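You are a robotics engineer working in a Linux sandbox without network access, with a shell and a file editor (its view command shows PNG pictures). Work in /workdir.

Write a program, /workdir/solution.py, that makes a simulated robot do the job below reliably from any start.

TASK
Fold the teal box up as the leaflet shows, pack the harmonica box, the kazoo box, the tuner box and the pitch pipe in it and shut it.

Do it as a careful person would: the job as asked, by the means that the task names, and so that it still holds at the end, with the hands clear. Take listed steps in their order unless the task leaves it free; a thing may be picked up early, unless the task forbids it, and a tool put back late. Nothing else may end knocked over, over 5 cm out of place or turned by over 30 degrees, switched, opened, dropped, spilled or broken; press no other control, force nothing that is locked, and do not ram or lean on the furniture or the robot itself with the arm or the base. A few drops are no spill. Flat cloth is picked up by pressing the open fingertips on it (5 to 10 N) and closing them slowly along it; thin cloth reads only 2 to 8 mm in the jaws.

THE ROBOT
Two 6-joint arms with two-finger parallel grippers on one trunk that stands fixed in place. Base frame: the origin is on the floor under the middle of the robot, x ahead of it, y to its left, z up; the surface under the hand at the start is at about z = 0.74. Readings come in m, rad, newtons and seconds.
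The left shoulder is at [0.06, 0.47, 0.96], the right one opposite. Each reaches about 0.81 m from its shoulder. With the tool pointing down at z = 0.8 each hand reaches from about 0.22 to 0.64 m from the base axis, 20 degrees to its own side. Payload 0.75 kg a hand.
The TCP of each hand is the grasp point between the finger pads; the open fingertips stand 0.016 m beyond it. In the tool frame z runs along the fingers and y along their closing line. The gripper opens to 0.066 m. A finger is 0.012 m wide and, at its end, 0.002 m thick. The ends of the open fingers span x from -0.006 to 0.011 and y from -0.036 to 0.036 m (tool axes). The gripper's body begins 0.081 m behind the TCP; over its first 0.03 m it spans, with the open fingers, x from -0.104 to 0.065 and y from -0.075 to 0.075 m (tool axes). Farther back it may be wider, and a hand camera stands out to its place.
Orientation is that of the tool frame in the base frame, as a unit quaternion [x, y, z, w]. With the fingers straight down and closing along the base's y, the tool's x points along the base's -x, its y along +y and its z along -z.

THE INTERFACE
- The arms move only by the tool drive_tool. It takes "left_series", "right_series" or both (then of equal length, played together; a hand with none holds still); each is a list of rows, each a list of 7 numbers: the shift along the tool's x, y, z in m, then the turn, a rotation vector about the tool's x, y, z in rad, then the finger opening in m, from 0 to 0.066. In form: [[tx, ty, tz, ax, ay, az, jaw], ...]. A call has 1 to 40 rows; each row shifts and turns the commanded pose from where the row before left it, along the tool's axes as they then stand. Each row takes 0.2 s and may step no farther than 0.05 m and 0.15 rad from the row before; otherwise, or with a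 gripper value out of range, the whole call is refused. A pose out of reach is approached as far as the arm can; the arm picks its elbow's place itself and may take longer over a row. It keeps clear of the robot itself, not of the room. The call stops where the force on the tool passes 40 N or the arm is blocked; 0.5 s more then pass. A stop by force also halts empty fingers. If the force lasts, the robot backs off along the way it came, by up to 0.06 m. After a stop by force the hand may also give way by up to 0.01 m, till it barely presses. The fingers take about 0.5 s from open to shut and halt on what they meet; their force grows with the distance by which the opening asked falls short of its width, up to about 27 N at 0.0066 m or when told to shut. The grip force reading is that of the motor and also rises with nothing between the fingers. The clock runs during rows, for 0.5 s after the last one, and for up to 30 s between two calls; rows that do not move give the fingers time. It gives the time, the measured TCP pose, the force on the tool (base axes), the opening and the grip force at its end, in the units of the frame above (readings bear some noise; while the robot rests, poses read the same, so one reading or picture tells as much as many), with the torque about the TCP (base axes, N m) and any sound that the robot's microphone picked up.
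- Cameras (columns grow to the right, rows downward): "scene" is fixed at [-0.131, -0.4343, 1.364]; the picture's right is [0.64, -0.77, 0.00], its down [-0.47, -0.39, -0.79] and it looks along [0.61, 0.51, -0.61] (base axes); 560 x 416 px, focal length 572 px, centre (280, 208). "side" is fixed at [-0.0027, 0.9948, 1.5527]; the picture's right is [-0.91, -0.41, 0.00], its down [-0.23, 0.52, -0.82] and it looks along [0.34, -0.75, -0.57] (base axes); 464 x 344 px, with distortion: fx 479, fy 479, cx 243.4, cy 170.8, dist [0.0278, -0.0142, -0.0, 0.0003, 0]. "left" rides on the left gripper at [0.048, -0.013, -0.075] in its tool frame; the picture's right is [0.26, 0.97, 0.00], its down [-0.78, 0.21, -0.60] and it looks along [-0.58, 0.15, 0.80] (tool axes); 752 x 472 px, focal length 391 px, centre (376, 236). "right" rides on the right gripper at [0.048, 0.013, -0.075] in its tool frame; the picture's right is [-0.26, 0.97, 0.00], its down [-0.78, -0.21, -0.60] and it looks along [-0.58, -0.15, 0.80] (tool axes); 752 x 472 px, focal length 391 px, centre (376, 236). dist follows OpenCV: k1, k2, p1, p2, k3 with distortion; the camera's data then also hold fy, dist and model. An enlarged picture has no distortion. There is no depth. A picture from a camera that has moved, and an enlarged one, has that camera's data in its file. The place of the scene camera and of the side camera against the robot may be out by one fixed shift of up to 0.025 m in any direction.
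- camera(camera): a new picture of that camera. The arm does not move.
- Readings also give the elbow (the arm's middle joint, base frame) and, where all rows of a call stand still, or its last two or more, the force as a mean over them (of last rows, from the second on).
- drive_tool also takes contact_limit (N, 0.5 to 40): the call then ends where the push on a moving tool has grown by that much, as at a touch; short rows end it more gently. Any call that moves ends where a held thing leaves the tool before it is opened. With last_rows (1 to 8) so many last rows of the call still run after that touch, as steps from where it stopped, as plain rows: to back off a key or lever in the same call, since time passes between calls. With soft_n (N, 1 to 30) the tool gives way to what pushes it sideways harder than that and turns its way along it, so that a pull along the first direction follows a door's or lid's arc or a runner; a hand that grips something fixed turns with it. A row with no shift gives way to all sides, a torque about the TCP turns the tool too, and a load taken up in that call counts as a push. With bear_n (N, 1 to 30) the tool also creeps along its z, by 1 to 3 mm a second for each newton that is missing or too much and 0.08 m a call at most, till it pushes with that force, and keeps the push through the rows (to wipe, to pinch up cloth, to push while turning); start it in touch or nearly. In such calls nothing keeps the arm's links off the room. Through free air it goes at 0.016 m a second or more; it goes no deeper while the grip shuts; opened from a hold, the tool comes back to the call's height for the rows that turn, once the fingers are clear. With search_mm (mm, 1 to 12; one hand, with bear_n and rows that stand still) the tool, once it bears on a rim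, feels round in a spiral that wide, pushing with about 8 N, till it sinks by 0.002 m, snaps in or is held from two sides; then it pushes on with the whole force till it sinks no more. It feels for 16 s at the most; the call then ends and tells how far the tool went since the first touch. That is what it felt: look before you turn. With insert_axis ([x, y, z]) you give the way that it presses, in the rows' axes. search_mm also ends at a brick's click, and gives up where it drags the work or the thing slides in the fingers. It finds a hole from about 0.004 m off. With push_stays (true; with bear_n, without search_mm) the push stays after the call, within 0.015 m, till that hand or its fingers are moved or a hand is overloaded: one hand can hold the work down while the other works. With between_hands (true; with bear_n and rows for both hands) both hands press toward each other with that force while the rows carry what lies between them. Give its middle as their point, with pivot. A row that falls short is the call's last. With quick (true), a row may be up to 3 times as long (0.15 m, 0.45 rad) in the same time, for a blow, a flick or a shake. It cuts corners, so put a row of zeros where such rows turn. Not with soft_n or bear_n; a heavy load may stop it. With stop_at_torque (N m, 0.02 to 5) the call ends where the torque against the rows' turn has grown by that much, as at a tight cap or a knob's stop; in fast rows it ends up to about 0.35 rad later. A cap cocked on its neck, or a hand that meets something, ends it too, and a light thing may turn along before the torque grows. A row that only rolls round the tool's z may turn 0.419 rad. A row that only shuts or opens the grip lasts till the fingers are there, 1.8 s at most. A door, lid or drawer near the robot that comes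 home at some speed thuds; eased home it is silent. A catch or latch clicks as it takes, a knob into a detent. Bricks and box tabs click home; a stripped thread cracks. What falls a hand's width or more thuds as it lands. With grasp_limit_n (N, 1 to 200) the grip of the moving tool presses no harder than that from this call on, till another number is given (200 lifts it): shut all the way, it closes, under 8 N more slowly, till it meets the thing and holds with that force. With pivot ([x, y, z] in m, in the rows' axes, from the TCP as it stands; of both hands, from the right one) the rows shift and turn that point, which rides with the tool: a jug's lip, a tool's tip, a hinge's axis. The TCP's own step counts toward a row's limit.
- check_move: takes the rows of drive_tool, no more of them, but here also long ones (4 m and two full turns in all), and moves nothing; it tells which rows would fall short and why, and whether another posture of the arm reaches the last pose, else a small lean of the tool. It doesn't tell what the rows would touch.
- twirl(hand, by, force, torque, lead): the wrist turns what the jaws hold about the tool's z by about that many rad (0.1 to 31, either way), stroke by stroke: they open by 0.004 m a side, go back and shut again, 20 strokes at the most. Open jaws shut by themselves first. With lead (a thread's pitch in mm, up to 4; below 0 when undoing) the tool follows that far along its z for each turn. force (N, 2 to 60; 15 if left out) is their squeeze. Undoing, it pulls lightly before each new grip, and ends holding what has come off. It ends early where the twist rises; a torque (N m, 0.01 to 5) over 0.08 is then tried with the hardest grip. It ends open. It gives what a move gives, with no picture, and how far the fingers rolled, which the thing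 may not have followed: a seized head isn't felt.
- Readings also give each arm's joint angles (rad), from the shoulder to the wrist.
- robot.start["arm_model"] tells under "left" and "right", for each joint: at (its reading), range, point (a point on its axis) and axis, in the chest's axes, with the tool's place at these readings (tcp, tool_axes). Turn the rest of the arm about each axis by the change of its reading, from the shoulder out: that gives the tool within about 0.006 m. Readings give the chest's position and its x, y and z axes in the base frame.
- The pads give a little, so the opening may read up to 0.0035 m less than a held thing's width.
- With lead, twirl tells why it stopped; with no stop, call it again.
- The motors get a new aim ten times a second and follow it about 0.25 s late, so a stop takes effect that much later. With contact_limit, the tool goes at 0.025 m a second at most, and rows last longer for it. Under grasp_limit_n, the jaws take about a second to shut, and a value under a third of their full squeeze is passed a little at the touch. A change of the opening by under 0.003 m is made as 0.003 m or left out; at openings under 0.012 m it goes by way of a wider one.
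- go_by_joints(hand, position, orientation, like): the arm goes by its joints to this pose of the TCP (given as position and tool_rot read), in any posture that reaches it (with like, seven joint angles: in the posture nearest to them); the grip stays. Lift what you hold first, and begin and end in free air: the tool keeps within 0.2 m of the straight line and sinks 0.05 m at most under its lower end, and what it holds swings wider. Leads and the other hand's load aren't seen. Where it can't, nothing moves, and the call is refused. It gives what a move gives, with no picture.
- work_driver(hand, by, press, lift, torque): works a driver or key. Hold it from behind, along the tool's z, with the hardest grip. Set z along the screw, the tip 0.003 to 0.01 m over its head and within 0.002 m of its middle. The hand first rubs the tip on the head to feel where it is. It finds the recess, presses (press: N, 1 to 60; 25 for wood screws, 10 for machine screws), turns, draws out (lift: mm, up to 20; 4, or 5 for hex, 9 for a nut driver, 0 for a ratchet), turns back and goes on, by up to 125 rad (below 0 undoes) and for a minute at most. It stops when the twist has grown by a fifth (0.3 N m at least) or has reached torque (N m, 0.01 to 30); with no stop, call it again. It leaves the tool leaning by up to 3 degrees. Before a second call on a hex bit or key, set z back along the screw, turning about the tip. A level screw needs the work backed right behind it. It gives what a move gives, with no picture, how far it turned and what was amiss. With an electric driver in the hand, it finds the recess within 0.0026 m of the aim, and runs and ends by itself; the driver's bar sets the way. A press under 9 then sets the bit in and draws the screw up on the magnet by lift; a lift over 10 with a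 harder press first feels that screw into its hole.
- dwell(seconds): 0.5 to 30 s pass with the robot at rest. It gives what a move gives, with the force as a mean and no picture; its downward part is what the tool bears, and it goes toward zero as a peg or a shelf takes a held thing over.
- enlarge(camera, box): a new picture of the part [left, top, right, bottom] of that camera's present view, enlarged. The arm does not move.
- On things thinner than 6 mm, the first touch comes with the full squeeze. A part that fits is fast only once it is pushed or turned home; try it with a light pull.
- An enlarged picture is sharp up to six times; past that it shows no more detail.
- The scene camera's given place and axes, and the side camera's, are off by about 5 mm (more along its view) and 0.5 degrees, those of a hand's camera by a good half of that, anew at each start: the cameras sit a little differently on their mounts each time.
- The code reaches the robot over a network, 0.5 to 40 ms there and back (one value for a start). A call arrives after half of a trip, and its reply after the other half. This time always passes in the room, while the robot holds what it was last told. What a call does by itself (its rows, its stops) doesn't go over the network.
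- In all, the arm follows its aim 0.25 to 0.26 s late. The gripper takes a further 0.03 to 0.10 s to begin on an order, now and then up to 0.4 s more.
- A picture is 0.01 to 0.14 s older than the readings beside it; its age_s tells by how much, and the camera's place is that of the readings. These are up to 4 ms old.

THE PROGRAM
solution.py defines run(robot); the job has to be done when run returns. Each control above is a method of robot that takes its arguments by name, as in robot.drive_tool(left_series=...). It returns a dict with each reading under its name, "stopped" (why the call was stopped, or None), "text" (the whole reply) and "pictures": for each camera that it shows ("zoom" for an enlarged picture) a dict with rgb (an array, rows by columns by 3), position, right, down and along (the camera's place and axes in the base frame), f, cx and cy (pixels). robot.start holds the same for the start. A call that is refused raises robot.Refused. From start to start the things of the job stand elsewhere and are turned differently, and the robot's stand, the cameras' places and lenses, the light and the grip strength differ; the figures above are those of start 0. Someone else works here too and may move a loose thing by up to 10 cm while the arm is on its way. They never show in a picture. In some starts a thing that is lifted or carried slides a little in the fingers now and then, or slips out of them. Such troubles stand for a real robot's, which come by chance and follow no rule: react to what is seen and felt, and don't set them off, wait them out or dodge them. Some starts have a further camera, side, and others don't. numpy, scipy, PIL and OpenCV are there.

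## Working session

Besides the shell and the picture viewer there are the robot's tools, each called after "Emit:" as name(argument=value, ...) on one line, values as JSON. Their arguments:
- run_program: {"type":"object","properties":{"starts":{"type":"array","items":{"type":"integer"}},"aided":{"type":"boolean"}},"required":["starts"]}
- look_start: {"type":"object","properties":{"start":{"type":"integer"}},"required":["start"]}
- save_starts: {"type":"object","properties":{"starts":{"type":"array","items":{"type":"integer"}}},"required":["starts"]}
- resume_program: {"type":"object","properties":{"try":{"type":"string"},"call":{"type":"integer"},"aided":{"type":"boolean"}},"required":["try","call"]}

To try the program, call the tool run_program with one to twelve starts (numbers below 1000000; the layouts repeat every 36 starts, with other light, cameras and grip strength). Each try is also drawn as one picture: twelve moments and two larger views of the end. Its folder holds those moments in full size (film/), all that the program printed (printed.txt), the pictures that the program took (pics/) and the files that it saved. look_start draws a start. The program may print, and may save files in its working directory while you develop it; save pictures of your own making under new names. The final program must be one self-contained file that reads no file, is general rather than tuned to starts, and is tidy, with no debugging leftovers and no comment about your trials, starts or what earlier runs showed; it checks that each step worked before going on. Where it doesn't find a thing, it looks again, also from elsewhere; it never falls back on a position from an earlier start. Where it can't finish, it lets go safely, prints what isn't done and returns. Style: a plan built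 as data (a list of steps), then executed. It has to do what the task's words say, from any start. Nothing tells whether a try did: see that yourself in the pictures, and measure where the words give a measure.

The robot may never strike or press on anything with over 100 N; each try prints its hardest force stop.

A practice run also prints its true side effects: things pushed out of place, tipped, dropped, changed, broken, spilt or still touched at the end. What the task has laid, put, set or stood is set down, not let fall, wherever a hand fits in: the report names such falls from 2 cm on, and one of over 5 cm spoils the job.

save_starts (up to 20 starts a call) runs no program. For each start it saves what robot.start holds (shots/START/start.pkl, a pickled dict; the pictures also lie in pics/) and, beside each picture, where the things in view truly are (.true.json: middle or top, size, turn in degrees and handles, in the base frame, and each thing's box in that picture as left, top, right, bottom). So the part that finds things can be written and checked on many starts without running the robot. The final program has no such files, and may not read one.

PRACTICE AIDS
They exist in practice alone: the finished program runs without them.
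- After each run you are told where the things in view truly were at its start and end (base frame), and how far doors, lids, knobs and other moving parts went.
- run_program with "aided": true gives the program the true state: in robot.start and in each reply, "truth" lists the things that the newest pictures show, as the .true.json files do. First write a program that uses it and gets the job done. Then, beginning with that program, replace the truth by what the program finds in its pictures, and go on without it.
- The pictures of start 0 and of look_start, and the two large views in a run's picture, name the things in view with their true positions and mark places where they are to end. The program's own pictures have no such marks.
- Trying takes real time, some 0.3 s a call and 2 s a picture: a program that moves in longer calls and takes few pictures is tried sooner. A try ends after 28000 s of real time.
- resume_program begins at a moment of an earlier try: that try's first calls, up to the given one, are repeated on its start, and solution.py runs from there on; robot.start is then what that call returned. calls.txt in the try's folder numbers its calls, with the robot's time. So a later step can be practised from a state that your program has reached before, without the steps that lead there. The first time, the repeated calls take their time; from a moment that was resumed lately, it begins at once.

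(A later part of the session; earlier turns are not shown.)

```bash
cd /workdir && cat core.py
```

```text
import re

import numpy as np
from scipy.spatial.transform import Rotation as Rot

HANDS = ('left', 'right')
UP = np.array([0.0, 0.0, 1.0])
DOWN = np.diag([-1.0, 1.0, -1.0])
OPEN = 0.066
JOINTS = [0, 1, 3, 4, 5, 6]


def turn(v):
    v = np.asarray(v, float)
    a = np.sqrt(v @ v)
    if a < 1e-12:
        return np.eye(3)
    x, y, z = v / a
    K = np.array([[0, -z, y], [z, 0, -x], [-y, x, 0]])
    return np.eye(3) + np.sin(a) * K + (1 - np.cos(a)) * K @ K


def turn_of(R):
    return Rot.from_matrix(R).as_rotvec()


def unit(v):
    v = np.asarray(v, float)
    return v / np.linalg.norm(v)


def Rx(deg):
    return turn([np.radians(deg), 0, 0])


def Ry(deg):
    return turn([0, np.radians(deg), 0])


def Rz(deg):
    return turn([0, 0, np.radians(deg)])


def halves(row):
    shift, spin = np.array(row[:3]) / 2, np.array(row[3:6]) / 2
    return [[float(x) for x in np.r_[t, spin, row[6]]] for t in (shift, turn(spin).T @ shift)]


class Unreachable(Exception):
    pass


class Arm:
    """Kinematics of one arm, and the aims that bring it to a pose in spite of its friction."""
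    GIVE = np.array([6.5, 3.6, 4.2, 15, 15, 50]) / 1000
    MAX_REACH = 0.596

    def __init__(self, name, start):
        model, chest = start['arm_model'][name], np.array(start['chest position'])
        self.name = name
        self.q0 = np.array(model['at'])[JOINTS]
        self.points = np.array(model['point'])[JOINTS] + chest
        self.axes = np.array([unit(model['axis'][j]) for j in JOINTS])
        self.limits = np.array(model['range'])[JOINTS]
        self.p0 = np.array(model['tcp']) + chest
        self.R0 = Rot.from_matrix(np.array(model['tool_axes']).T).as_matrix()
        self.shoulder = self.points[1]
        elbow = self.chain(np.array([0, self.limits[1, 1] - 0.04, 0, 0, 0, 0]))[3][2] - self.shoulder
        self.lowest_elbow = np.array([np.hypot(*elbow[:2]), elbow[2]])
        self.forearm = np.linalg.norm(self.points[4] - self.points[2])
        self.offset = np.zeros(6)
        self.q = self.q0.copy()
        self.goal = self.q0.copy()
        self.aim = self.fk(self.q0)
        self.sense = np.zeros(6)
        self.trim = np.zeros(6)
        self.push = np.zeros(3)
        self.jaw = self.jaw_sent = OPEN
        self.lost = False

    def chain(self, q):
        R, t, axes, points = np.eye(3), np.zeros(3), [], []
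        for axis, point, angle in zip(self.axes, self.points, q - self.q0):
            axes.append(R @ axis)
            points.append(R @ point + t)
            r = turn(axis * angle)
            t, R = t + R @ (point - r @ point), R @ r
        return R @ self.p0 + t, R @ self.R0, np.array(axes), np.array(points)

    def fk(self, q):
        return self.chain(q)[:2]

    def jacobian(self, q):
        p, R, axes, points = self.chain(q)
        return p, R, np.vstack([np.cross(axes, p - points).T, axes.T])

    def ik(self, p, R, q):
        if np.linalg.norm(p - 0.2 * R[:, 2] - self.shoulder) > self.MAX_REACH:
            raise Unreachable('%s arm: too far' % self.name)
        q = np.array(q, float)
        for _ in range(60):
            p1, R1, J = self.jacobian(q)
            e = np.r_[p - p1, turn_of(R @ R1.T)]
            if np.abs(e).max() < 2e-5:
                if (q < self.limits[:, 0] + 0.04).any() or (q > self.limits[:, 1] - 0.04).any():
                    raise Unreachable('%s arm: joint at its end %s' % (self.name, q.round(2)))
                return q
            d = np.linalg.solve(J.T @ J + 1e-6 * np.eye(6), J.T @ e)
            q += d * min(1, 0.3 / np.abs(d).max())
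        raise Unreachable('%s arm: no posture' % self.name)

    def slack(self, wrist):
        """How much farther than this point the wrist could go."""
        d = wrist - self.shoulder
        d, elbow = np.array([np.hypot(*d[:2]), d[2]]), self.lowest_elbow
        far = self.MAX_REACH - np.hypot(*d)
        return min(far, self.forearm - np.hypot(*(d - elbow))) if d[1] * elbow[0] < elbow[1] * d[0] else far

    def posture(self, p, R):
        """Joint angles for a pose, elbow up and wrist unflipped."""
        d = (p - 0.2 * R[:, 2] - self.shoulder)[:2]
        heading = np.arctan2(d[1], d[0])
        seed = np.array([heading, 0.4, 1.2, 0, 1.5, 0])
        twist = Rot.from_matrix(self.fk(seed)[1].T @ R).as_quat()
        seed[5] = (2 * np.arctan2(twist[2], twist[3]) * np.sign(self.axes[5] @ self.R0[:, 2]) + np.pi) % (2 * np.pi) - np.pi
        return self.ik(p, R, seed) - self.offset

    def pose(self):
        return self.fk(self.q + self.offset)

    def target(self):
        return self.fk(self.goal + self.offset)

    def lag(self, q):
        """Middle and half width of the band in which each joint comes to rest beside its aim."""
        p, R, axes, points = self.chain(q)
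        masses = [(0.8, 0.3 * points[1] + 0.7 * points[2]), (0.9, points[3]), (0.7, p - 0.11 * R[:, 2])]
        load = sum(9.81 * m * np.linalg.norm((c - self.shoulder)[:2]) for m, c in masses)
        half = 0.00205 * load
        return np.array([0, 0.004 + half, 0.008, 0, 0, 0]), np.array([0.002, half, 0.008, 0.003, 0.004, 0.0035])

    def row(self, q, jaw, push):
        """The row that takes the joints on to q while the tool pushes with the force push."""
        self.sense = np.clip(self.sense + (q - self.goal) / 0.002, -1, 1)
        self.goal, self.jaw, self.push = q, jaw, push
        middle, half = self.lag(q)
        torque = self.jacobian(q)[2][:3].T @ push
        sense = self.sense.copy()
        sense[1:3] += (np.sign(torque) - sense)[1:3] * np.clip(-push[2] / 8, 0, 1)
        aim = q - middle + half * sense + self.trim + self.GIVE * torque
        (p0, R0), (p1, R1) = self.aim, self.fk(aim)
        self.aim = p1, R1
        if abs(jaw - self.jaw_sent) >= 0.003 or jaw in (0, OPEN):
            self.jaw_sent = jaw
        return [float(x) for x in np.r_[R0.T @ (p1 - p0), turn_of(R0.T @ R1), self.jaw_sent]]


class Rig:
    def __init__(self, robot):
        self.robot = robot
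        self.arm = {h: Arm(h, robot.start) for h in HANDS}
        self.clicks = 0
        self.note(robot.start)

    def note(self, reply):
        if 'clock' in reply:
            self.last = reply
            self.clicks += sum(line.count('click') for line in reply['text'].splitlines() if line.startswith('heard'))
            for h, arm in self.arm.items():
                arm.q = np.array(reply[h + '_joint angles'])[JOINTS]
        return reply

    def sync(self, hand):
        """Go by the joints to where the hand is, which makes the commanded pose known again."""
        arm = self.arm[hand]
        p, R = arm.fk(arm.q)
        try:
            self.note(self.robot.go_by_joints(hand=hand, position=p.tolist(), orientation=Rot.from_matrix(R).as_quat().tolist(),
                                              like=np.insert(arm.q, 2, 0.0).tolist()))
        except self.robot.Refused:
            arm.goal, arm.lost = arm.q.copy(), True
            return
        arm.aim, arm.goal, arm.trim, arm.push, arm.lost = (p, R), arm.q.copy(), np.zeros(6), np.zeros(3), False

    def path(self, hand, marks, step=0.025):
        """Joint rows through marks, each (position, rotation, jaw, push); None keeps a value."""
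        arm = self.arm[hand]
        (p0, R0), jaw0, push0, q, rows = arm.target(), arm.jaw, arm.push, arm.goal, []
        for mark in marks:
            mark = tuple(mark) + (None,) * (5 - len(mark))
            p, R, jaw, push, pace = (a if m is None else m for m, a in zip(mark, (p0, R0, jaw0, push0, step)))
            p, push, w = np.asarray(p, float), np.asarray(push, float), turn_of(R @ R0.T)
            n = max(1, int(np.ceil(max(np.linalg.norm(p - p0) / pace, np.linalg.norm(w) / min(0.1 if pace < 0.03 else 0.14, pace * 10),
                                       np.linalg.norm(push - push0) / 6))))
            for k in range(n):
                swing = np.abs(arm.ik(p0 + (p - p0) * (k + 1) / n, turn(w * (k + 1) / n) @ R0, q + arm.offset) - arm.offset - q).max()
                for u in np.linspace(k, k + 1, 2 + int(swing / 0.22))[1:] / n:
                    q = arm.ik(p0 + (p - p0) * u, turn(w * u) @ R0, q + arm.offset) - arm.offset
                    rows.append((q, jaw0 + (jaw - jaw0) * u, push0 + (push - push0) * u))
            p0, R0, jaw0, push0 = p, R, jaw, push
        return rows

    def play(self, paths, holding=False, **options):
        """Send rows to the hands; gives the reason if they were stopped."""
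        n = max(len(rows) for rows in paths.values())
        done = 0
        while done < n:
            before = {h: dict(vars(self.arm[h])) for h in paths}
            series, sent = {h + '_series': [] for h in paths}, []
            while done < n and len(sent) < 39:
                rows = {h: self.arm[h].row(*way[min(done, len(way) - 1)]) for h, way in paths.items()}
                long = any(np.linalg.norm(r[:3]) > 0.049 or np.linalg.norm(r[3:6]) > 0.149 for r in rows.values())
                for h, r in rows.items():
                    series[h + '_series'] += halves(r) if long else [r]
                done += 1
                sent += [done] * (1 + long)
            verdict = self.robot.check_move(**series)['text']
            if 'short' in verdict:
                for h in paths:
                    vars(self.arm[h]).update(before[h])
                raise Unreachable(verdict)
            stopped = self.note(self.robot.drive_tool(**series, **options))['stopped']
            if stopped:
                self.take_up([h for h in HANDS if h in paths or h + ' hand' in stopped])
                row = re.search(r'in row (\d+)', stopped)
                if holding or 'held thing' not in stopped or not row:
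                    return stopped
                done = sent[int(row.group(1)) - 1]

    def take_up(self, halted):
        """A stop takes the aims of both hands back to where they are; one that was only pressing is made to press again."""
        for hand in halted:
            arm = self.arm[hand]
            arm.aim = arm.fk(arm.q - arm.lag(arm.q)[0])
            arm.goal, arm.trim, arm.push, arm.lost = arm.q.copy(), np.zeros(6), np.zeros(3), True
        for hand in set(HANDS) - set(halted):
            arm = self.arm[hand]
            arm.aim = arm.fk(arm.q)
            if arm.push.any():
                self.play({hand: [(arm.goal, arm.jaw, arm.push)]})

    def move(self, hand, *marks, step=0.025, **options):
        return self.play({hand: self.path(hand, marks, step)}, **options)

    def travel(self, hand, mark, slower=1, **options):
        """Go through free air, joint by joint, to a mark."""
        arm = self.arm[hand]
        if arm.lost:
            self.sync(hand)
        q0, q1 = arm.goal, arm.posture(*mark[:2])
        way = [arm.fk(q0 + (q1 - q0) * u) for u in np.linspace(0, 1, 11)]
        n = 1 + int(10 * max(max(np.linalg.norm(b[0] - a[0]) / 0.035, np.linalg.norm(turn_of(b[1] @ a[1].T)) / 0.11)
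                             for a, b in zip(way, way[1:])))
        n = max(n, 1 + int(np.abs(q1 - q0)[1:3].max() / 0.06)) * slower
        floor, rows = min(way[0][0][2], way[-1][0][2]), []
        for u in np.arange(1, n + 1) / n:
            q = q0 + (q1 - q0) * u
            p, R = arm.fk(q)
            rows.append((arm.ik(np.r_[p[:2], floor], R, q) if p[2] < floor - 0.001 else q, mark[2], np.zeros(3)))
        return self.play({hand: rows}, **options)

    def both(self, left, right, step=0.025):
        return self.play({'left': self.path('left', left, step), 'right': self.path('right', right, step)})

    def freeze(self, hand, push):
        """Leave a hand where it has got to, held there mostly by the friction of its joints."""
        arm = self.arm[hand]
        arm.goal, arm.sense, arm.trim = arm.q.copy(), np.zeros(6), np.zeros(6)
        self.play({hand: [(arm.goal, arm.jaw, -push * UP)]})

    def settle(self, hand, tolerance=0.0012, tries=4):
        """Trim the aim till the free hand stands where it was sent."""
        arm = self.arm[hand]
        goal = arm.goal.copy()
        for _ in range(tries):
            miss = arm.target()[0] - arm.pose()[0]
            if np.linalg.norm(miss) < tolerance:
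                break
            d = goal - arm.q
            d[:3] = np.linalg.solve(arm.jacobian(arm.q)[2][:3, :3], miss)
            d[3:] = 0
            middle, half = arm.lag(goal)
            onward = np.where(np.abs(d) > 0.0012, np.sign(d), arm.sense)
            arm.trim = np.clip(arm.trim + np.where(onward * arm.sense > 0, 0.9, 0.6) * d, -0.02, 0.02)
            arm.sense = onward
            self.play({hand: [(goal, arm.jaw, arm.push)]})
```

```bash
cd /workdir && sed -n 1,430p job.py
```

```text
PARK = {'left': ([0.30, 0.42, 1.0], DOWN, OPEN), 'right': ([0.31, -0.28, 0.95], DOWN, 0.0)}
SIDE = {-1: 'left ', 1: 'right '}
STILL = (None, None, None, np.zeros(3))


class Failed(Exception):
    pass


def sin(deg):
    return np.sin(np.radians(deg))


def cos(deg):
    return np.cos(np.radians(deg))


def atan2(y, x):
    return np.degrees(np.arctan2(y, x))


def between(keys, n):
    keys = np.array(keys, float)
    return [k0 + u * (k1 - k0) for k0, k1 in zip(keys, keys[1:]) for u in np.arange(1, n + 1) / n]


def rest_after(angle):
    """Where a crease comes to rest that was bent to an angle."""
    return max(0.0, 0.595 * (angle - 14.5))


def tcp(P, R, finger=0, gap=0):
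    """The TCP that brings a fingertip (-1, 1, or 0 for their middle) to P."""
    return P - R @ [0.002, finger * gap / 2, 0.016]


class Frame:
    """A place on the table; coordinates in it are in mm, its yaw in degrees."""

    def __init__(self, p, yaw, z=TABLE):
        self.p, self.yaw, self.R = np.array([p[0], p[1], z]), yaw, Rz(yaw)

    def at(self, x, y, z=0):
        return self.p + self.R @ np.array([x, y, z]) / 1000

    def all(self, points):
        return self.p + np.asarray(points) @ self.R.T / 1000

    def local(self, p):
        return (p - self.p) @ self.R * 1000

    def sub(self, x, y, yaw):
        return Frame(self.at(x, y), self.yaw + yaw, self.p[2])

    def solid(self, width, length, height):
        return np.array([self.at(x * width / 2, y * length / 2, z * height) for x in (-1, 1) for y in (-1, 1) for z in (0, 1)])


class Job(Rig):
    """The robot together with what it has seen."""

    def __init__(self, robot):
        super().__init__(robot)
        self.belief = Belief()
        self.gain = {name: even_gain(picture['rgb']) for name, picture in robot.start['pictures'].items()}
        self.first = {name: self.view_in(robot.start, name) for name in self.gain}
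        self.board, self.edge, self.goods, self.cleared = None, None, {}, []

    @property
    def box(self):
        x, y, yaw = self.belief.x[Belief.PLACE]
        return Frame((x, y), np.degrees(yaw))

    def angle(self, crease):
        return np.degrees(self.belief.x[Belief.index(crease)].sum())

    def expect(self, state):
        """Take creases to stand at angles, each given with its spread."""
        for crease, (angle, spread) in state.items():
            self.belief.expect(crease, np.radians(angle), np.radians(spread))

    def expect_box(self, frame, spread):
        self.belief.reset(Belief.PLACE, [*frame.p[:2], np.radians(frame.yaw)], spread * np.array([1, 1, 7]))

    def gap(self, hand):
        return 1000 * self.last[hand + '_finger_gap']

    def tip(self, hand, finger=0):
        p, R = self.arm[hand].pose()
        return p - tcp(0, R, finger, self.gap(hand) / 1000)

    def view_in(self, reply, camera):
        view = View(reply['pictures'][camera], self.gain[camera])
        if camera in HANDS:
            view.ride(np.array(reply[camera + '_position']), Rot.from_quat(reply[camera + '_tool_rot']).as_matrix(),
                      reply[camera + '_finger_gap'])
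            view.joints = np.array(reply[camera + '_joint angles'])[JOINTS]
            self.belief.place_camera(view, self.arm[camera], self.belief.x)
            view.hide(*self.arm[HANDS[camera == 'left']].pose())
        return view

    def view(self, camera):
        self.note(self.robot.dwell(seconds=0.5))
        return self.view_in({**self.last, **self.note(self.robot.camera(camera=camera))}, camera)

    def fixed_views(self):
        return [self.view(camera) for camera in self.gain if camera not in HANDS]

    def stir(self, shift=0.003):
        """Allow for what a push may have done to the box and to the panels that stand free."""
        raised = np.abs(self.belief.x[Belief.ANGLES]) > 0.08
        free = [raised[hangs_on(crease)].any() for crease in CREASES]
        self.belief.loosen(Belief.PLACE, shift * np.array([1, 1, 7]))
        self.belief.loosen(Belief.ANGLES, np.where(free, 0.025, 0.003))

    def look(self, hand, *creases):
        """Fit the box to a picture of a hand's camera; tells whether it shows the box and those creases."""
        belief, arm, view = self.belief, self.arm[hand], self.view(hand)
        unsure = {crease: (np.radians(self.angle(crease)), belief.spread(crease)) for crease in SEEN_CREASES if belief.unsure(crease)}
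        fit = belief.fit(view, arm, belief.x, 30)
        for crease in dict.fromkeys([*creases, *unsure]):
            if not fit.shows(crease, 5 * (crease in unsure)) and (crease in creases or fit.own(crease).size > 10):
                turned = np.eye(len(belief.x))[Belief.index(crease)].mean(0)
                start = fit.x if fit.good else belief.x
                others = [belief.fit(view, arm, start + np.radians(by) * turned, 15) for by in (-75, -50, -30, -14, 14, 30, 50)]
                fit = max([fit] + others, key=lambda f: f.merit)
        self.shown = view, fit  #D
        unseen = [crease for crease in {*creases, *unsure} if not (fit.good and fit.shows(crease, 5 * (crease in unsure)))]
        if fit.good:
            belief.accept(fit)
            for h in HANDS:
                self.arm[h].offset = belief.x[Belief.ARM[h]][:6]
        for crease in unseen:
            belief.expect(crease, *unsure.get(crease, (np.radians(self.angle(crease)), 0.2)))
        return fit.good and not set(unseen) & set(creases)

    def tell(self, hand, spot, height, *states):
        """Take on that one of several states of the creases which a new picture bears out best."""
        self.gaze(hand, self.box.at(*spot), height)
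        view, merits = self.view(hand), []
        for state in states:
            self.expect(state)
            merits.append(self.belief.fit(view, self.arm[hand], self.belief.x, 30).merit)
        log('    tell', merits)  #D
        self.expect(states[np.argmax(merits)])

    def spot_box(self, views, radius, turns):
        """Place the box roughly by its teal area."""
        box = self.box
        shift, yaw, merit = match(views, self.belief.solids(self.belief.x), teal_score, box.at(0, 0, 3), radius,
                                  np.arange(-turns, turns + 1, 4), 0.006)
        log('spot box', shift, yaw, merit)  #D
        if merit > 0.1:
            self.expect_box(Frame(box.p + shift, box.yaw + yaw), 0.02)
        return merit > 0.1

    def can(self, hand, marks, spare=0.008):
        """Whether a hand reaches all marks with something to spare."""
        arm = self.arm[hand]
        try:
            return all(arm.slack(p - 0.2 * R[:, 2]) > spare and arm.posture(p, R) is not None for p, R, *_ in marks)
        except Unreachable:
            return False

    def heading(self, hand, P):
        d = P - self.arm[hand].shoulder
        return atan2(d[1], d[0])

    def gaze(self, hand, P, height, heading=None, tilt=0):
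        """Bring the open fingertips to a height (mm) from which the camera looks at P."""
        seat, axes = self.first[hand].mount
        natural = self.heading(hand, P)
        heading = natural if heading is None else heading
        for lean in range(0, 46, 5):
            R = Rz(natural) @ Ry(-lean) @ Rz(heading - natural) @ Ry(-tilt) @ DOWN
            along, above = R @ axes[:, 2], R @ (seat - [0, 0, 0.016])
            eye = P + along * (TABLE + height / 1000 + above[2] - P[2]) / min(along[2], -0.25)
            mark = eye - R @ seat, R, OPEN
            if self.can(hand, [mark], 0.02):
                return self.go(hand, mark)
        raise Unreachable('no place to look from')

    def go(self, hand, mark):
        arm = self.arm[hand]
        if self.travel(hand, mark) or np.linalg.norm(arm.pose()[0] - mark[0]) > 0.015:
            log('    astray', hand, 1000 * (arm.pose()[0] - mark[0]))  #D
            arm.lost = True
            if self.travel(hand, mark, 4, contact_limit=20):
                raise Failed('the %s arm was stopped on its way' % hand)

    def inspect(self, hand, spot, *creases, height=85, heading=None):
        """Look at a spot of the box till the box and those creases are seen, from elsewhere if need be."""
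        for more, aside in ((0, 0), (60, 35), (130, -35), (60, 0)):
            P = self.box.at(*spot)
            try:
                self.gaze(hand, P, height + more, aside + (self.heading(hand, P) if heading is None else self.box.yaw + heading))
            except Unreachable as trouble:
                log('    cannot look', repr(trouble)[:200])  #D
                continue
            if self.look(hand, *creases):
                return
            if more > 100:
                self.spot_box([self.view(hand)] + self.fixed_views(), 0.15, 40)
        raise Failed('cannot make out the ' + (' and '.join(creases) or 'box'))

    def bear(self, hand, on, z, push, above=50):
        """Set the fingertips down at about a height and press; on(z, push, pace) gives the marks."""
        self.go(hand, on(z + above))
        self.move(hand, on(z + 8))
        self.settle(hand)
        self.move(hand, on(z, 0, 0.004), on(z, 8))
        z += np.clip(1000 * (self.arm[hand].pose()[0] - self.arm[hand].target()[0])[2], -4, 6)
        for share in (1, 0.8, 0.6):
            if not self.move(hand, on(z, share * push)):
                self.state('  bears', '%s z %.1f push %.0f F %s' % (hand, z, share * push, np.round(self.last[hand + '_ft_force'])))  #D
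                return
        raise Failed('the %s hand cannot press there' % hand)

    def rise(self, hand, by=0.07):
        arm = self.arm[hand]
        if arm.lost:
            arm.goal = arm.q.copy()
        p, R = arm.target()
        wrist = p + by * UP - 0.2 * R[:, 2]
        try:
            self.move(hand, STILL, (p + by * UP + max(0, 0.002 - arm.slack(wrist)) * unit(arm.shoulder - wrist),))
        except Unreachable:
            shoulder = np.eye(6)[1] * by / arm.jacobian(arm.goal)[2][2, 1]
            self.play({hand: [(arm.goal + u * shoulder, arm.jaw, np.zeros(3)) for u in np.linspace(0, 1, 8)]})

    def park(self, *hands):
        for hand in hands:
            self.go(hand, PARK[hand])


# ---- finding things ----

def find_blank(job):
    job.expect_box(Frame((0.44, 0.18), 0), 0.1)
    if not job.spot_box(job.first.values(), 0.25, 76):
        job.park('right', 'left')
        if not job.spot_box([job.view(hand) for hand in HANDS] + job.fixed_views(), 0.35, 76):
            raise Failed('no blank in view')


SURVEY = {'left': [((0, -60), 190, 0, 0), ((40, -110), 140, 50, -10), ((-40, 130), 170, 115, 0), ((-90, -60), 130, -50, -10),
                   ((-60, 100), 130, -110, 0), ((0, -120), 100, 0, 20)],
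          'right': [((0, -90), 190, 0, 10), ((60, -130), 140, -55, 0), ((-60, -130), 140, 55, 0), ((0, -150), 90, 0, 25),
                    ((-60, -140), 130, 100, 0)]}


def calibrate(job, hand):
    """See the blank from several sides, which shows where it lies and where the hand truly is."""
    job.park(*(other for other in HANDS if other != hand))
    seen = 0
    for spot, height, aside, tilt in SURVEY[hand]:
        P = job.box.at(*spot)
        try:
            job.gaze(hand, P, height, job.heading(hand, P) + aside, tilt)
        except Unreachable:
            log('unreachable view', spot)  #D
            continue
        seen += job.look(hand) or (job.spot_box([job.view(hand)], 0.15, 20) and job.look(hand))
    if seen < 3:
        raise Failed('the %s camera does not find the blank' % hand)


def find_board(job):
    def place(views, board, radius, yaws, cell):
        shift, yaw, merit = match(views, [board.solid(300, 130, 8)], board_score, board.at(0, 0, 8), radius, yaws, cell)
        log('board', shift, yaw, merit)  #D
        if merit < 0.1:
            raise Failed('no board in view')
        return Frame(board.p + shift, board.yaw + yaw)
    board = place(list(job.first.values()) + job.fixed_views(), Frame((0.46, -0.14), 0), 0.2, np.arange(-90, 90, 6), 0.006)
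    views = []
    for x in (-70, 70):
        job.gaze('right', board.at(x, 0), 190, tilt=-5)
        views.append(job.view('right'))
    job.board = place(views, board, 0.06, np.arange(-14, 15, 2), 0.003)
    job.park('right')
    job.edge = min(job.board.solid(300, 130, 8)[:, 0].min(), job.box.all(footprint(job))[:, 0].min())
    job.report_board()  #D


# ---- moving the box ----

def prod(job, hand, P, z, push=0, pace=None):
    """The shut fingertips over a point, leaning as much as the reach asks."""
    far = np.linalg.norm((P - job.arm[hand].shoulder)[:2])
    R = Rz(job.heading(hand, P)) @ Ry(-np.degrees(np.arcsin(np.clip((far - 0.57) / 0.2, 0, 0.68)))) @ DOWN
    return tcp(P + UP * z / 1000, R), R, 0, -push * UP, pace


def hold(job, hand, P, push):
    job.bear(hand, lambda *how: prod(job, hand, P, *how), 4, push, 66)


def overlap(job, points, longer=0):
    """How deep (mm) points reach into the board; below 0 it is their distance from it."""
    return (np.array([150 + longer, 65]) - np.abs(job.board.local(points)[:, :2])).min(1).max()


def footprint(job):
    poses = unfold(np.zeros(3), job.belief.x[Belief.ANGLES])[0]
    return 1000 * np.vstack([piece.points[::6] @ poses[piece.panel][0].T + poses[piece.panel][1] for piece in PIECES])


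def best_place(job, wish, wrists, room=(), turns=range(-15, 16, 5), spare=20, nearest=0.325):
    """The place near a wished one where the box is clear of the rest and the wrists get to their points of it."""
    points = np.vstack([footprint(job), *room])
    near, beyond = min(0.2, job.edge), job.board.p[1] + 0.685
    longer = 22 * (job.angle('lid flap') > 20)

    def cost(F):
        spots = F.all(points)
        tight = max(0, spare - 1000 * min(job.arm[hand].slack(F.at(*point)) for hand, point in wrists))
        outside = max(0, near - spots[:, 0].min()) + max(0, spots[:, 1].max() - beyond)
        return (1000 * np.linalg.norm(F.p - wish.p) + 2.5 * abs(F.yaw - wish.yaw) + 0.25 * tight ** 2
                + 30 * max(0, overlap(job, spots, longer) + 10) + 2000 * outside)
    best = min((Frame(wish.p[:2] + [x, y], wish.yaw + yaw) for x in np.arange(-0.1, 0.025, 0.01)
                if wish.p[0] + x > max(nearest, job.edge + 0.055) or x > 0.015
                for y in np.arange(-0.04, 0.15, 0.005) for yaw in turns), key=cost)
    log('    place', best.p[:2], best.yaw, 'cost %.0f' % cost(best), 'slack', [int(1000 * job.arm[h].slack(best.at(*p))) for h, p in wrists])  #D
    return best


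def draw_near(job):
    """Slide the blank by the least way that brings its near side within easy reach and clear of the robot's trunk."""
    wrists = [('left', (85, 0, 180))]
    for _ in range(3):
        job.inspect('left', (0, -60), height=130)
        box = job.box
        nearest = 0.203 + 0.187 * cos(box.yaw) + 0.022 * abs(sin(box.yaw))
        if job.arm['left'].slack(box.at(*wrists[0][1])) > 0.016 and box.p[0] > nearest:
            return
        wish = Frame((max(box.p[0], nearest + 0.013), box.p[1]), box.yaw)
        goal = best_place(job, wish, wrists, turns=[0], spare=42, nearest=nearest + 0.012)
        hold(job, 'left', box.p, 12)
        drag = 6 * unit(goal.p - box.p + 1e-9) - 12 * UP
        job.move('left', *[(*prod(job, 'left', P, 4)[:3], drag) for P in between([box.p, goal.p], 11)])
        job.rise('left')
        job.expect_box(goal, 0.012)
    raise Failed('the blank does not slide')


def carry(job, wish, wrists, room=(), leeway=0):
    """Take the box by its near side and set it at the best place near a wished one, unless it is there."""
    def on(F, r, gap, lift=0):
        fork = side_fork(job, -1, F)
        u, z = fork.face(angle, r)
        return fork.mark(0, u + 1.5, z + lift, angle - 90, gap)

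    def clear(F):
        ways = [Frame(F.p + [0, y, 0], F.yaw) for y in np.arange(0, 0.04, 0.004)]
        return next((G for G in ways if overlap(job, G.all(points)) < -3), ways[-1])

    def there(way, turned):
        return np.linalg.norm(job.box.p - goal.p) < way and abs(job.box.yaw - goal.yaw) < turned

    goal, points = best_place(job, Frame(wish[:2], wish[2]), wrists, room), footprint(job)
    if there(leeway, 300 * leeway):
        return
    for attempt in range(5):
        job.inspect('left', (-80, 0, 20), 'left side', height=100, heading=-90)
        box, angle = job.box, job.angle('left side')
        if there(0.006 + 0.002 * attempt, 2.5 + attempt):
            return
        job.go('left', on(box, 75, 36))
        job.move('left', on(box, 55, 36))
        job.settle('left')
        job.move('left', on(box, 24, 36))
        job.move('left', on(box, 24, 0), on(box, 24, 0), grasp_limit_n=200)
        way = [clear(Frame(k[:2], k[2])) for k in between([(*box.p[:2], box.yaw), (*goal.p[:2], goal.yaw)], 8)]
        job.move('left', *[on(F, 24, 0, 3) for F in [box] + way], on(goal, 24, 0), step=0.015)
        job.move('left', on(goal, 24, 36), on(goal, 24, 36), on(goal, 75, 36))
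        job.stir()
        job.expect_box(goal, 0.008)
    raise Failed('the box does not stay where it is set')


# A wished place (x, y, yaw), the points of the box that the wrists must get to, and room that the fingers need (mm).
FOR_SIDE = (0.393, 0.195, 0), [('left', (150, 0, 250))], [(0, -190, 0)]
FOR_EARS = (0.375, 0.195, 0), [('left', (112, -112, 285))], [(0, -190, 0)]
FOR_FRONT = (0.375, 0.195, 0), [('right', (-98, -183, 205)), ('left', (66, -95, 300))], [(-66, -192, 0)]
FOR_LID = (0.43, 0.12, 4), [('right', (-16, -207, 216)), ('left', (135, 70, 300))]
FOR_PACKING = (0.36, 0.09, -20), [('right', point) for point in ((-46, -100, 196), (53, -116, 196), (-46, -96, 265), (-20, -152, 290))]
STILL_THERE = (*FOR_PACKING, (), 0.03)


# ---- creasing ----

TAPER = 0.079


class Fork:
    """The left hand astride a crease. The frame's x points inward, and a lean over 0 tips the wrist that way."""

    def __init__(self, job, frame, flip, length=48.5, need=1):
        self.job, self.F, self.flip, self.length, self.need, self.stopped = job, frame, flip, length, need, False

    def mark(self, finger, u, z, lean, gap, jaw=None, push=(0, 0), pace=None):
        R = self.F.R @ Ry(lean) @ Rz(-90 * self.flip) @ DOWN
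        return (tcp(self.F.at(u, 0, z), R, finger * self.flip, gap / 1000), R, np.clip(gap if jaw is None else jaw, 0, 66) / 1000,
                self.F.R @ [push[0], 0, -push[1]], pace)

    def tip(self, finger):
        return self.F.local(self.job.tip('left', finger * self.flip))[[0, 2]]

    def move(self, *marks, **options):
        return self.job.move('left', *marks, **options)

    @staticmethod
    def face(angle, r):
        """A point of the panel's outer face."""
        return np.array([-r * cos(angle) - 1.5 * sin(angle), 1.5 + r * sin(angle) - 1.5 * cos(angle)])

    def span(self, u, angle, lean):
        """Opening at which the outer finger touches the panel, the inner one standing at u."""
        d = self.face(angle, np.linspace(0, self.length, 100)) - [[u], [3.5]]
        depth, width = np.array([sin(lean), cos(lean)]) @ d, np.array([-cos(lean), sin(lean)]) @ d
        return (width - TAPER * depth)[depth >= min(0, depth[-1])].max()

    def lean_for(self, u, angle, depth):
        d = self.face(angle, self.length) - [u, 3.5]
        return atan2(d[1], -d[0]) - np.degrees(np.arcsin(min(1, depth / np.hypot(*d))))

    def stand(self, u, lean, press):
        """Set the inner finger down and press; gives the push to ask for from now on."""
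        self.job.go('left', self.mark(1, u, 62, lean, 66))
```

```bash
cd /workdir && sed -n 430,830p job.py
```

```text
        self.job.go('left', self.mark(1, u, 62, lean, 66))
        self.move(self.mark(1, u, 11, lean, 66))
        self.job.settle('left')
        self.move(self.mark(1, u, 3.5, lean, 66, pace=0.004), self.mark(1, u, 3.5, lean, 66, push=(0, press)))
        self.job.touched = self.tip(1)[1] - 3.2  #D
        self.F.p[2] += np.clip(self.tip(1)[1] - 3.2, -4, 4) / 1000
        self.move(self.mark(1, u, 3.5, lean, 66, push=(0, press)))
        return press + np.clip(press + 6 - self.job.last['left_ft_force'][2], -5, 5)

    def stroke(self, start, goal):
        """Catch the edge on the outer finger and roll about the inner one; gives the angle that should remain."""
        edge = self.face(start, self.length)
        depth, lean0 = max(edge[1] - 3.5, -1), np.interp(start, [2, 12], [-2.3, 0])
        press = self.stand(61 + edge[0], lean0, 17 * self.need)
        u = self.tip(1)[0]
        g = self.span(u, start, lean0)
        jaws = 62.9, g - 3, g - 6.1, g - np.interp(start, [12, 30], [9.2, 6.1])
        self.move(*[self.mark(1, u, 3.5, lean0, max(jaw, g), jaw, (2, press)) for jaw in jaws],
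                  grasp_limit_n=self.need * np.interp(start, [3, 12, 30], [10, 7, 6]))
        log('    touch z %.1f press %.0f F %.0f u %.1f gap %.1f of %.1f grip %.0f' % (self.job.touched, press, self.job.last['left_ft_force'][2], self.tip(1)[0] - u, self.job.gap('left'), g, self.job.last['left_grip_force']))  #D
        self.F = self.F.sub(self.tip(-1)[0] - (u - g + 0.7) if start < 25 else self.tip(1)[0] - u, 0, 0)
        u = self.tip(1)[0]
        angles = np.r_[np.arange(start, goal, 2), goal]
        leans = np.array([self.lean_for(u, a, depth) for a in angles])
        leans -= (leans[0] - lean0) * np.clip(1 - (angles - start) / 30, 0, 1)
        way = np.array([(a, lean, self.span(u, a, lean)) for a, lean in zip(angles, leans)])
        way = way[np.logical_and.accumulate((leans <= 42) & (angles <= leans + 86))]
        cost = np.r_[0, np.cumsum(np.maximum(np.abs(np.diff(way[:, 1])) / 4, np.diff(way[:, 0]) / 6))]
        rows = zip(*[np.interp(np.linspace(0, cost[-1], int(np.ceil(cost[-1])) + 1)[1:], cost, column) for column in way.T])
        self.stopped = self.move(*[self.mark(1, u, 3.5, lean, g, g - np.interp(a, [30, 70, 110], [16, 8, 3]), (2, press + 0.05 * lean), 0.04)
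                                   for a, lean, g in rows])
        self.job.state('  fold %.0f' % way[-1, 0], 'gap %.1f of %.1f' % (self.job.gap('left'), way[-1, 2]))  #D
        rest, u = rest_after(way[-1, 0]), self.tip(1)[0]
        back = [w for w in way[::-3] if w[0] >= rest - 8]
        self.move(*[self.mark(1, u, 3.5, lean, min(66, g + 2), None, (0, np.interp(a, [rest, rest + 20], [3, 8])))
                    for a, lean, g in back], self.mark(1, u, 11, back[-1][1], min(66, back[-1][2] + 4)))
        self.move((None, None, OPEN), (self.job.arm['left'].target()[0] + 0.05 * UP,))
        return rest

    def lay(self, start, goal):
        """Take the panel by its edge, bear down on it and lay it over; gives the angle that should remain."""
        r, lean0, rest = self.length - 9, max(-10, start - 86), rest_after(goal)

        def lean(a):
            return np.clip(a - 84, lean0, np.interp(a, [150, 170], [42, 20]))

        def on(a, push, gap=2):
            return self.mark(-1, *self.face(a, r), lean(a), gap, gap if gap > 2 else 0, push)

        def load(a):
            return np.interp(a, [75, 100, 130, 145, 165], [1, 4, 5, 6, 3]), np.interp(a, [70, 95, 125, 145], [5, 14, 15, 20])

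        def ease(a):
            return 0, load(a)[1] * np.interp(a, [rest, rest + 25, goal], [0.2, 0.65, 0.8])

        self.job.go('left', self.mark(0, self.face(start, self.length)[0] + 3, self.length + 14, lean0, 36))
        self.move(self.mark(0, *(self.face(start, r) + [1.5, 0]), lean0, 30))
        self.job.settle('left')
        self.move(on(start, (0, 0)), on(start, (0, 0)), grasp_limit_n=200)
        self.move(*[on(a, load(a)) for a in np.linspace(start, 132, 14)])
        self.move(*[on(a, load(a), np.interp(a, [132, 138], [6, 15])) for a in np.linspace(132, goal, 10)])
        self.job.state('  laid %.0f' % goal)  #D
        self.move(*[on(a, ease(a), 15) for a in np.linspace(goal, 134, 5)], on(132, ease(132)), on(132, ease(132)))
        self.move(*[on(a, ease(a)) for a in np.linspace(132, rest, 12)])
        self.move(self.mark(0, *self.face(rest, r), lean(rest), 36), self.mark(0, 0, self.length + 20, 0, 36))
        return rest


def side_fork(job, sx, box):
    return Fork(job, box.sub(96.5 * sx, 0, 90 + 90 * sx), -sx)


def crease(job, name, fork_at, stroked, wanted, farthest=125, laid=0):
    """Bend a panel, stroke by stroke and at last by laying it over, till it stays at the wanted angle."""
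    before, firmer, stopped = -90, 1, False
    for _ in range(12):
        fork = fork_at(job.box)
        spot = job.box.local(fork.F.at(-10, 0, 15))
        job.inspect('left', spot, name, heading=fork.F.yaw - job.box.yaw - 90 * fork.flip)
        fork, angle = fork_at(job.box), job.angle(name)
        if angle >= wanted:
            return
        if stopped:
            firmer = max(firmer - 0.12, 0.7)
        elif angle < before + 2:
            firmer, stroked = min(firmer + 0.1, 1.45 / fork.need), stroked - 4 * (laid > 0)
        before = angle
        fork.need *= firmer
        job.expect({name: (angle + 15, 15)})
        if angle < stroked:
            rest = fork.stroke(0, 38) if angle < 3.5 else fork.stroke(angle, farthest)
        else:
            rest, laid, wanted = fork.lay(angle, laid), min(laid + 6, 172), wanted - 1.5
        stopped = fork.stopped
        job.stir()
        job.expect({name: (max(angle, rest - 5), 9)})
        if 'side' in name and rest > 70:
            job.expect({name.replace('side', ear): (-6, 7) for ear in ('front ear', 'back ear')})
    raise Failed('the %s does not stay bent' % name)


def raise_side(job, sx):
    if sx < 0 and job.angle('left side') < 30:
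        draw_near(job)
    crease(job, SIDE[sx] + 'side', lambda box: side_fork(job, sx, box), 52, 80.5, laid=152)


def bend_inner_wall(job):
    crease(job, 'inner wall', lambda box: Fork(job, box.sub(0, -124.6, 90), 1, 53.7), 11, 11, 88)


def fold_wing(job, sx):
    crease(job, SIDE[sx] + 'lid wing', lambda box: Fork(job, box.sub(92.5 * sx, 211, 90 + 90 * sx), -sx, 39.5, 1.25), 50, 86, laid=166)


def fold_flap(job):
    crease(job, 'lid flap', lambda box: Fork(job, box.sub(0, 267.5, -90), -1, 39.8, 1.3), 48, 48, 108)


# ---- the ears and the front ----

def swing_ear(job, sx):
    """Grip a front ear from above and swing it in, while the right hand holds the blank."""
    name, wall = SIDE[sx] + 'front ear', SIDE[sx] + 'side'

    def on(a, gap, higher=0):
        def axes(tilt, a):
            up, inward = np.array([sx * cos(tilt), 0, sin(tilt)]), np.array([-sx * sin(tilt), 0, cos(tilt)])
            return up, np.array([0, -cos(a), 0]) + sin(a) * inward
        tilt = np.interp(a, [-8, 70], [side, min(side + 3, 86)])
        up, x = axes(np.interp(a, [-8, 70], [87, tilt]), min(a, 145))
        R = box.R @ np.array([sx * x, np.cross(-up, sx * x), -up]).T
        up, out = axes(tilt, a)
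        return tcp(box.at(*([sx * 96.5, -73.3, 1.5 + higher] + 29 * up + 35 * out)), R), R, gap / 1000

    for goal in (155, 160, 165, None):
        job.inspect('left', (sx * 85, -85, 25), name, wall, height=100, heading=-60)
        box, start, side = job.box, job.angle(name), job.angle(wall)
        if start > 68:
            return job.park('left')
        if goal is None:
            raise Failed('the %s springs back' % name)
        job.park('left')
        hold(job, 'right', box.at(-sx * 70, -165), 10)
        job.go('left', on(start, 36, 45))
        job.move('left', on(start, 36, 24))
        job.settle('left')
        job.move('left', on(start, 36, -3), on(start, 36), on(start, 0), on(start, 0), on(start, 0, 4), grasp_limit_n=200)
        job.move('left', *[on(a, 0, 4) for a in np.linspace(start, goal, 24)])
        job.state('  swung', 'gap %.1f' % job.gap('left'))  #D
        rest = rest_after(goal)
        job.move('left', *[on(a, 0, 4) for a in np.linspace(goal, rest, 10)])
        job.move('left', on(rest, 0), on(rest, 26), on(rest, 26), on(rest, 26, 45))
        job.park('left')
        job.rise('right')
        job.park('right')
        job.stir()
        job.expect({name: (rest - 5, 12)})


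def front_section(wall, top, inner, r):
    """Outer face of the front wall, the wall top and the inner wall up to r, in the front's section."""
    p, points = np.array([0, 1.5]), []
    for angle, length in ((wall, 48.1), (wall + top, 6.9), (wall + top + inner, r)):
        along, out = np.array([-cos(angle), sin(angle)]), np.array([-sin(angle), -cos(angle)])
        points += [p + 1.5 * out + u * length * along for u in np.linspace(0, 1, 25)]
        p = p + length * along
    return np.array(points)


def push_front_over(job, box, wall, top):
    """The right fingertips take the front up and over while the left hand holds the floor down."""
    F, leaning = box.sub(-66, -76.5, 90), box.R @ Rx(-25) @ Rz(-90) @ DOWN
    heading = max(F.yaw - 12, job.heading('right', F.p) + 11)

    def anchor(z, push=0, pace=None):
        return tcp(box.at(-45, 15, z), leaning), leaning, 0, -push * UP, pace

    def on(u, z, tilt, push=(0, 0), corner=1):
        R = Rz(heading) @ Ry(-tilt) @ Rz(180) @ DOWN
        return F.at(u, 0, z) - R @ [0.002 + 0.005 * corner, 0, 0.016], R, 0, F.R @ [push[0], 0, -push[1]]

    def under(wall, top, inner, depth, tilt, inward=0, down=0, clear=0):
        total = wall + top + inner
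        slope, corner = min(180 - total, 73 + tilt), np.sign(180 - tilt - total)
        spot = front_section(wall, top, inner, 46.8)[-1] - (depth + 5 - 5 * corner) * np.array([cos(slope), sin(slope)])
        return on(*(spot + clear * np.array([-sin(slope), cos(slope)])), tilt, (inward, down), corner)

    def follow(keys):
        for pair in zip(keys, keys[1:]):
            job.move('right', *[under(*key) for key in between(pair, 6)])
            job.state('  up %d,%d' % tuple(pair[1][:2]), job.felt('right'))  #D

    job.bear('left', anchor, 4, 23, 86)
    job.go('right', on(min(-50, front_section(wall, top, 0, 46.8)[-1, 0] - 14), 70 + wall, 25))
    while True:
        edge = front_section(wall, top, 0, 46.8)[-1]
        depth = min(20, edge[1] - 6)
        first = (wall, top, 0, depth, 25, 0, 0)
        job.move('right', under(*first, 14) if wall + top > 75 else on(edge[0] - 14, edge[1] - depth + 6, 25))
        job.settle('right')
        job.move('right', under(*first))
        if depth > 17:
            break
        follow([first, (wall + 14, top + 19, 9, depth, 28, 2, -2), (42, top + 18, 8, depth, 30, 2, -1), (16, top + 2, 0, depth, 25, 0, 0)])
        wall, top = 15, top + 2
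        job.move('right', on(*(front_section(wall, top, 0, 46.8)[-1] - [20, depth]), 25))
    more = next((more for more in range(0, 12, 2) if job.can('right', [under(89, 86, 10, depth, 40 + more)], 0.02)), 12)
    top = min(top + 16, 78)
    follow([first, (min(wall + 26, 72), top, 6, depth, 32, 4, -1), (88, top, 6, depth, 45, 4, 0),
            (87, max(55, top + 4), 9, depth, 43 + more / 2, 3, 4), (84, 84, 10, depth, 40 + more, -1, 8)])
    job.move('left', STILL, anchor(16))
    job.freeze('right', 3)


def pinched(job):
    """Where the box is while the left hand pinches its front."""
    job.expect_box(Frame(job.tip('left'), job.box.yaw).sub(-66, 73, 0), 0.005)
    job.expect(FRONT_SHUT)
    job.gaze('right', job.box.at(-70, -60, 30), 120)
    job.look('right')
    return job.box


def curl_inner_wall(job):
    """The left hand takes the front over from the right one, rolls the inner wall down and squeezes it home."""
    box = job.box
    job.move('left', (box.at(-30, 45, 85),), (box.at(20, 45, 90),), (box.at(20, 20, 110), box.R @ DOWN, OPEN))
    job.stir(0.005)
    job.expect(FRONT_HELD)
    job.look('left')
    job.expect(FRONT_AJAR[2])
    box = job.box
    fork, clicks = Fork(job, box.sub(66, -76.5, 90), 1), job.clicks

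    def on(wall, top, inner, lean, clear, down, higher=0):
        P = front_section(wall, top, inner, 24)
        d = (P - P[-1]).T
        depth, width = np.array([sin(lean), cos(lean)]) @ d, np.array([-cos(lean), sin(lean)]) @ d
        span = (width - TAPER * depth)[depth >= -1].max()
        return fork.mark(1, P[-1, 0], P[-1, 1] + higher, lean, span + max(clear, 0), span + clear, (0, down))

    def astride(lean, gap, z, jaw, down=0):
        depth = (51 - z) / cos(lean) - gap * sin(lean)
        return fork.mark(1, -1.5 + (gap + TAPER * depth) * cos(lean) - depth * sin(lean), z, lean, gap, jaw, (0, down))

    keys = [(89, 78, 8, -16, 8, 0), (88, 82, 10, -16, 1, 5.5), (85, 84, 10, -16, 0, 6.5), (87, 90, 20, -5, 0, 9),
            (88, 90, 34, 0, -2, 10), (90, 90, 52, 9, -4, 7.5)]
    fork.move((box.at(66, 10, 125), fork.mark(0, 0, 0, 5, 0)[1], 0.04))
    job.snap(), job.state('  freed', job.felt('right'))  #D
    fork.move(on(*keys[0], 50), on(*keys[0], 18))
    job.settle('left')
    job.snap(), job.state('  above', job.felt('right'))  #D
    fork.move(on(*keys[0]), *[on(*key) for key in between(keys[:2], 4)], grasp_limit_n=200)
    job.snap(), job.state('  taken', 'gap %.1f %s %s' % (job.gap('left'), job.felt('left'), job.felt('right')))  #D
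    job.rise('right', 0.018)
    job.move('right', (job.arm['right'].target()[0] + box.R @ [-0.02, -0.07, 0.04],))
    job.park('right')
    for attempt in range(3):
        fork.move(*[on(*key) for key in between([keys[1], (85 - 3 * attempt, *keys[2][1:])], 3)])
        job.state('  eased', 'gap %.1f' % job.gap('left'))  #D
        fork.move(*[on(*key) for key in between(keys[2:], 5)])
        job.state('  down', 'z %.1f' % fork.tip(1)[1])  #D
        if fork.tip(1)[1] < 36:
            break
        fork.move(*[on(*key) for key in between(keys[:0:-1], 2)])
    else:
        raise Failed('the inner wall catches on the ears')
    for _ in range(5):
        job.state('  curl', 'gap %.1f' % job.gap('left'))  #D
        gap = job.gap('left')
        if gap < 12:
            break
        fork.move(*[astride(16, gap + 3, 12, gap + 3)] * 2)
        job.state('  low', 'z %.1f' % fork.tip(1)[1])  #D
        fork.move(*[astride(16 - 11 * u, max(9, gap - 12 * u), 12 + 4 * u, 0) for u in np.linspace(0, 1, 7)])
    for aside in (None, 0, 3, -3):
        fork.move(astride(5, job.gap('left'), 14, 0))
        if aside is not None:
            pin(job, pinched(job).sub(0, 2 + aside, 0), -60, 55, 24, 30)
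            job.state('  pinned', job.felt('right')), job.snap()  #D
        fork.move(astride(16, job.gap('left'), 12, 0, 8))
        job.state('  seat', 'gap %.1f z %.1f' % (job.gap('left'), fork.tip(1)[1]))  #D
        if aside is not None:
            unpin(job)
        if job.clicks > clicks:
            break
    p, R = job.arm['left'].target()
    upright = fork.mark(0, 0, 0, 0, 0)[1]
    fork.move((p, R, 0.016, np.zeros(3)), (p, R, 0.03), (p + 0.008 * UP, upright, OPEN), (None,), (p + 0.085 * UP,))


def front_state(wall, inner, sides, ears):
    return {'front wall': wall, 'inner wall': inner, 'left side': sides, 'right side': sides, 'left front ear': ears, 'right front ear': ears}


FRONT_SHUT = front_state((90, 2), (179, 3), (89, 2), (90, 1))
FRONT_HELD = front_state((85, 4), (100, 10), (87, 4), (91, 4))
FRONT_AJAR = [front_state((wall, 12), (inner, 15), (80, 5), (79, 6)) for wall, inner in ((20, 20), (45, 45), (45, 85))]


def close_front(job):
    job.inspect('left', (0, -115, 20), 'front wall', 'inner wall', height=110, heading=0)
    box, wall, top = job.box, job.angle('front wall'), job.angle('inner wall')
    if wall > 82 and top > 168:
        return
    job.expect(FRONT_AJAR[1])
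    push_front_over(job, box, wall, top)
    job.snap()  #D
    curl_inner_wall(job)
    job.stir()
    job.tell('left', (0, -80, 30), 130, FRONT_SHUT, *FRONT_AJAR)
    job.inspect('left', (0, -75, 30), 'front wall', height=110, heading=0)
    if job.angle('front wall') < 82 or job.angle('inner wall') < 168:
        raise Failed('the inner wall is not in its slots')


def seat_tabs(job):
    """Press the wall top flat, which drives the tabs home."""
    box = job.box
    R = box.R @ Rz(-90) @ DOWN

    for x in (53, -53):
        job.bear('left', lambda z, push=0, pace=None: (tcp(box.at(x, -72.5, z), R), R, 0, -push * UP, pace), 52, 29, 30)
        job.rise('left', 0.03)
    job.stir(0.001)
    job.inspect('left', (0, -75, 30), 'front wall', height=110, heading=0)
    if job.angle('front wall') < 82:
        raise Failed('the front wall has sprung open')


def pin(job, box, x, height=51, force=17, tilt=40):
    """The right fingertips hold the box down by its wall top."""
    R = box.R @ Rz(75) @ Ry(-tilt) @ DOWN

    def on(z, push=0, pace=None):
        return box.at(x, -73, z) - R @ [0.007, 0, 0.016], R, 0, -push * UP, pace
    job.bear('right', on, height, force, 40)


def unpin(job):
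    job.rise('right', 0.06)
    job.park('right')


def sweep_ear(job, sx, wanted=85.5):
    """Push a back ear round with the shut fingertips."""
    name = SIDE[sx] + 'back ear'

    def on(a, z=33, clear=0):
        along, out = np.array([-sx * sin(a), cos(a)]), np.array([sx * cos(a), sin(a)])
        R = box.R @ DOWN
        return tcp(box.at(*(np.array([96.5 * sx, 73.3]) + 38 * along + (12 + clear) * out), z), R), R, 0

    for goal in (173, 176, 179, None):
        job.inspect('left', (sx * 85, 80, 25), name, height=100, heading=-60)
        box, start = job.box, job.angle(name)
        if start > (wanted if goal else 84):
            return
        if goal is None:
            raise Failed('the %s springs back' % name)
        pin(job, box, 20)
        job.go('left', on(start, 85, 7))
        job.move('left', on(start, 56, 7))
        job.settle('left')
        job.move('left', on(start, 33, 7), *[on(a) for a in np.linspace(start, goal, 2 + int((goal - start) / 9))])
        job.state('  swept')  #D
        job.move('left', *[on(a) for a in np.linspace(goal, 82, 8)], on(82, 85))
        unpin(job)
        job.stir()
        job.expect({name: (86, 10)})


# ---- the back and the lid ----

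def back_section(wall, lid, flap, r, off=1.5):
    """A point r along the flap, off from its middle toward its outer face, in the box's y and z."""
    def along(a):
        return np.array([cos(a), sin(a)])
    return [76.5, 1.5] + 48 * along(wall) + 143 * along(wall + lid) + r * along(wall + lid + flap) + off * along(wall + lid + flap - 90)


def lid_state(wall, lid, flap):
    return {'back wall': wall, 'lid': lid, 'lid flap': flap}


LID_SHUT = lid_state((88, 3), (92, 4), (87, 3))
LID_AJAR = [lid_state((wall, 10), (lid, 12), (flap, 10)) for wall, lid, flap in ((45, 10, 55), (45, 40, 62), (70, 50, 62), (85, 75, 90))]
BACK_OPEN = [{'back wall': (wall, 8), 'lid': (lid, 4 + lid / 5)} for wall, lid in ((32, 1), (22, 18), (8, 38), (2, 1))]


def raise_back(job):
    """Lift the lid by its flap, then get the fingertips under it and push the back wall upright."""
    job.inspect('left', (0, 230, 30), 'lid flap', height=130, heading=0)
    box, flap = job.box, job.angle('lid flap')
    fork, R = Fork(job, box.sub(0, 0, -90), -1), box.R @ Rx(-50) @ Rz(-90) @ DOWN

    def on(wall, lid, bent, gap, r=20):
        y, z = back_section(wall, lid, bent, r, 0)
        return fork.mark(0, -y, z, wall + lid + bent - 90, gap)
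```

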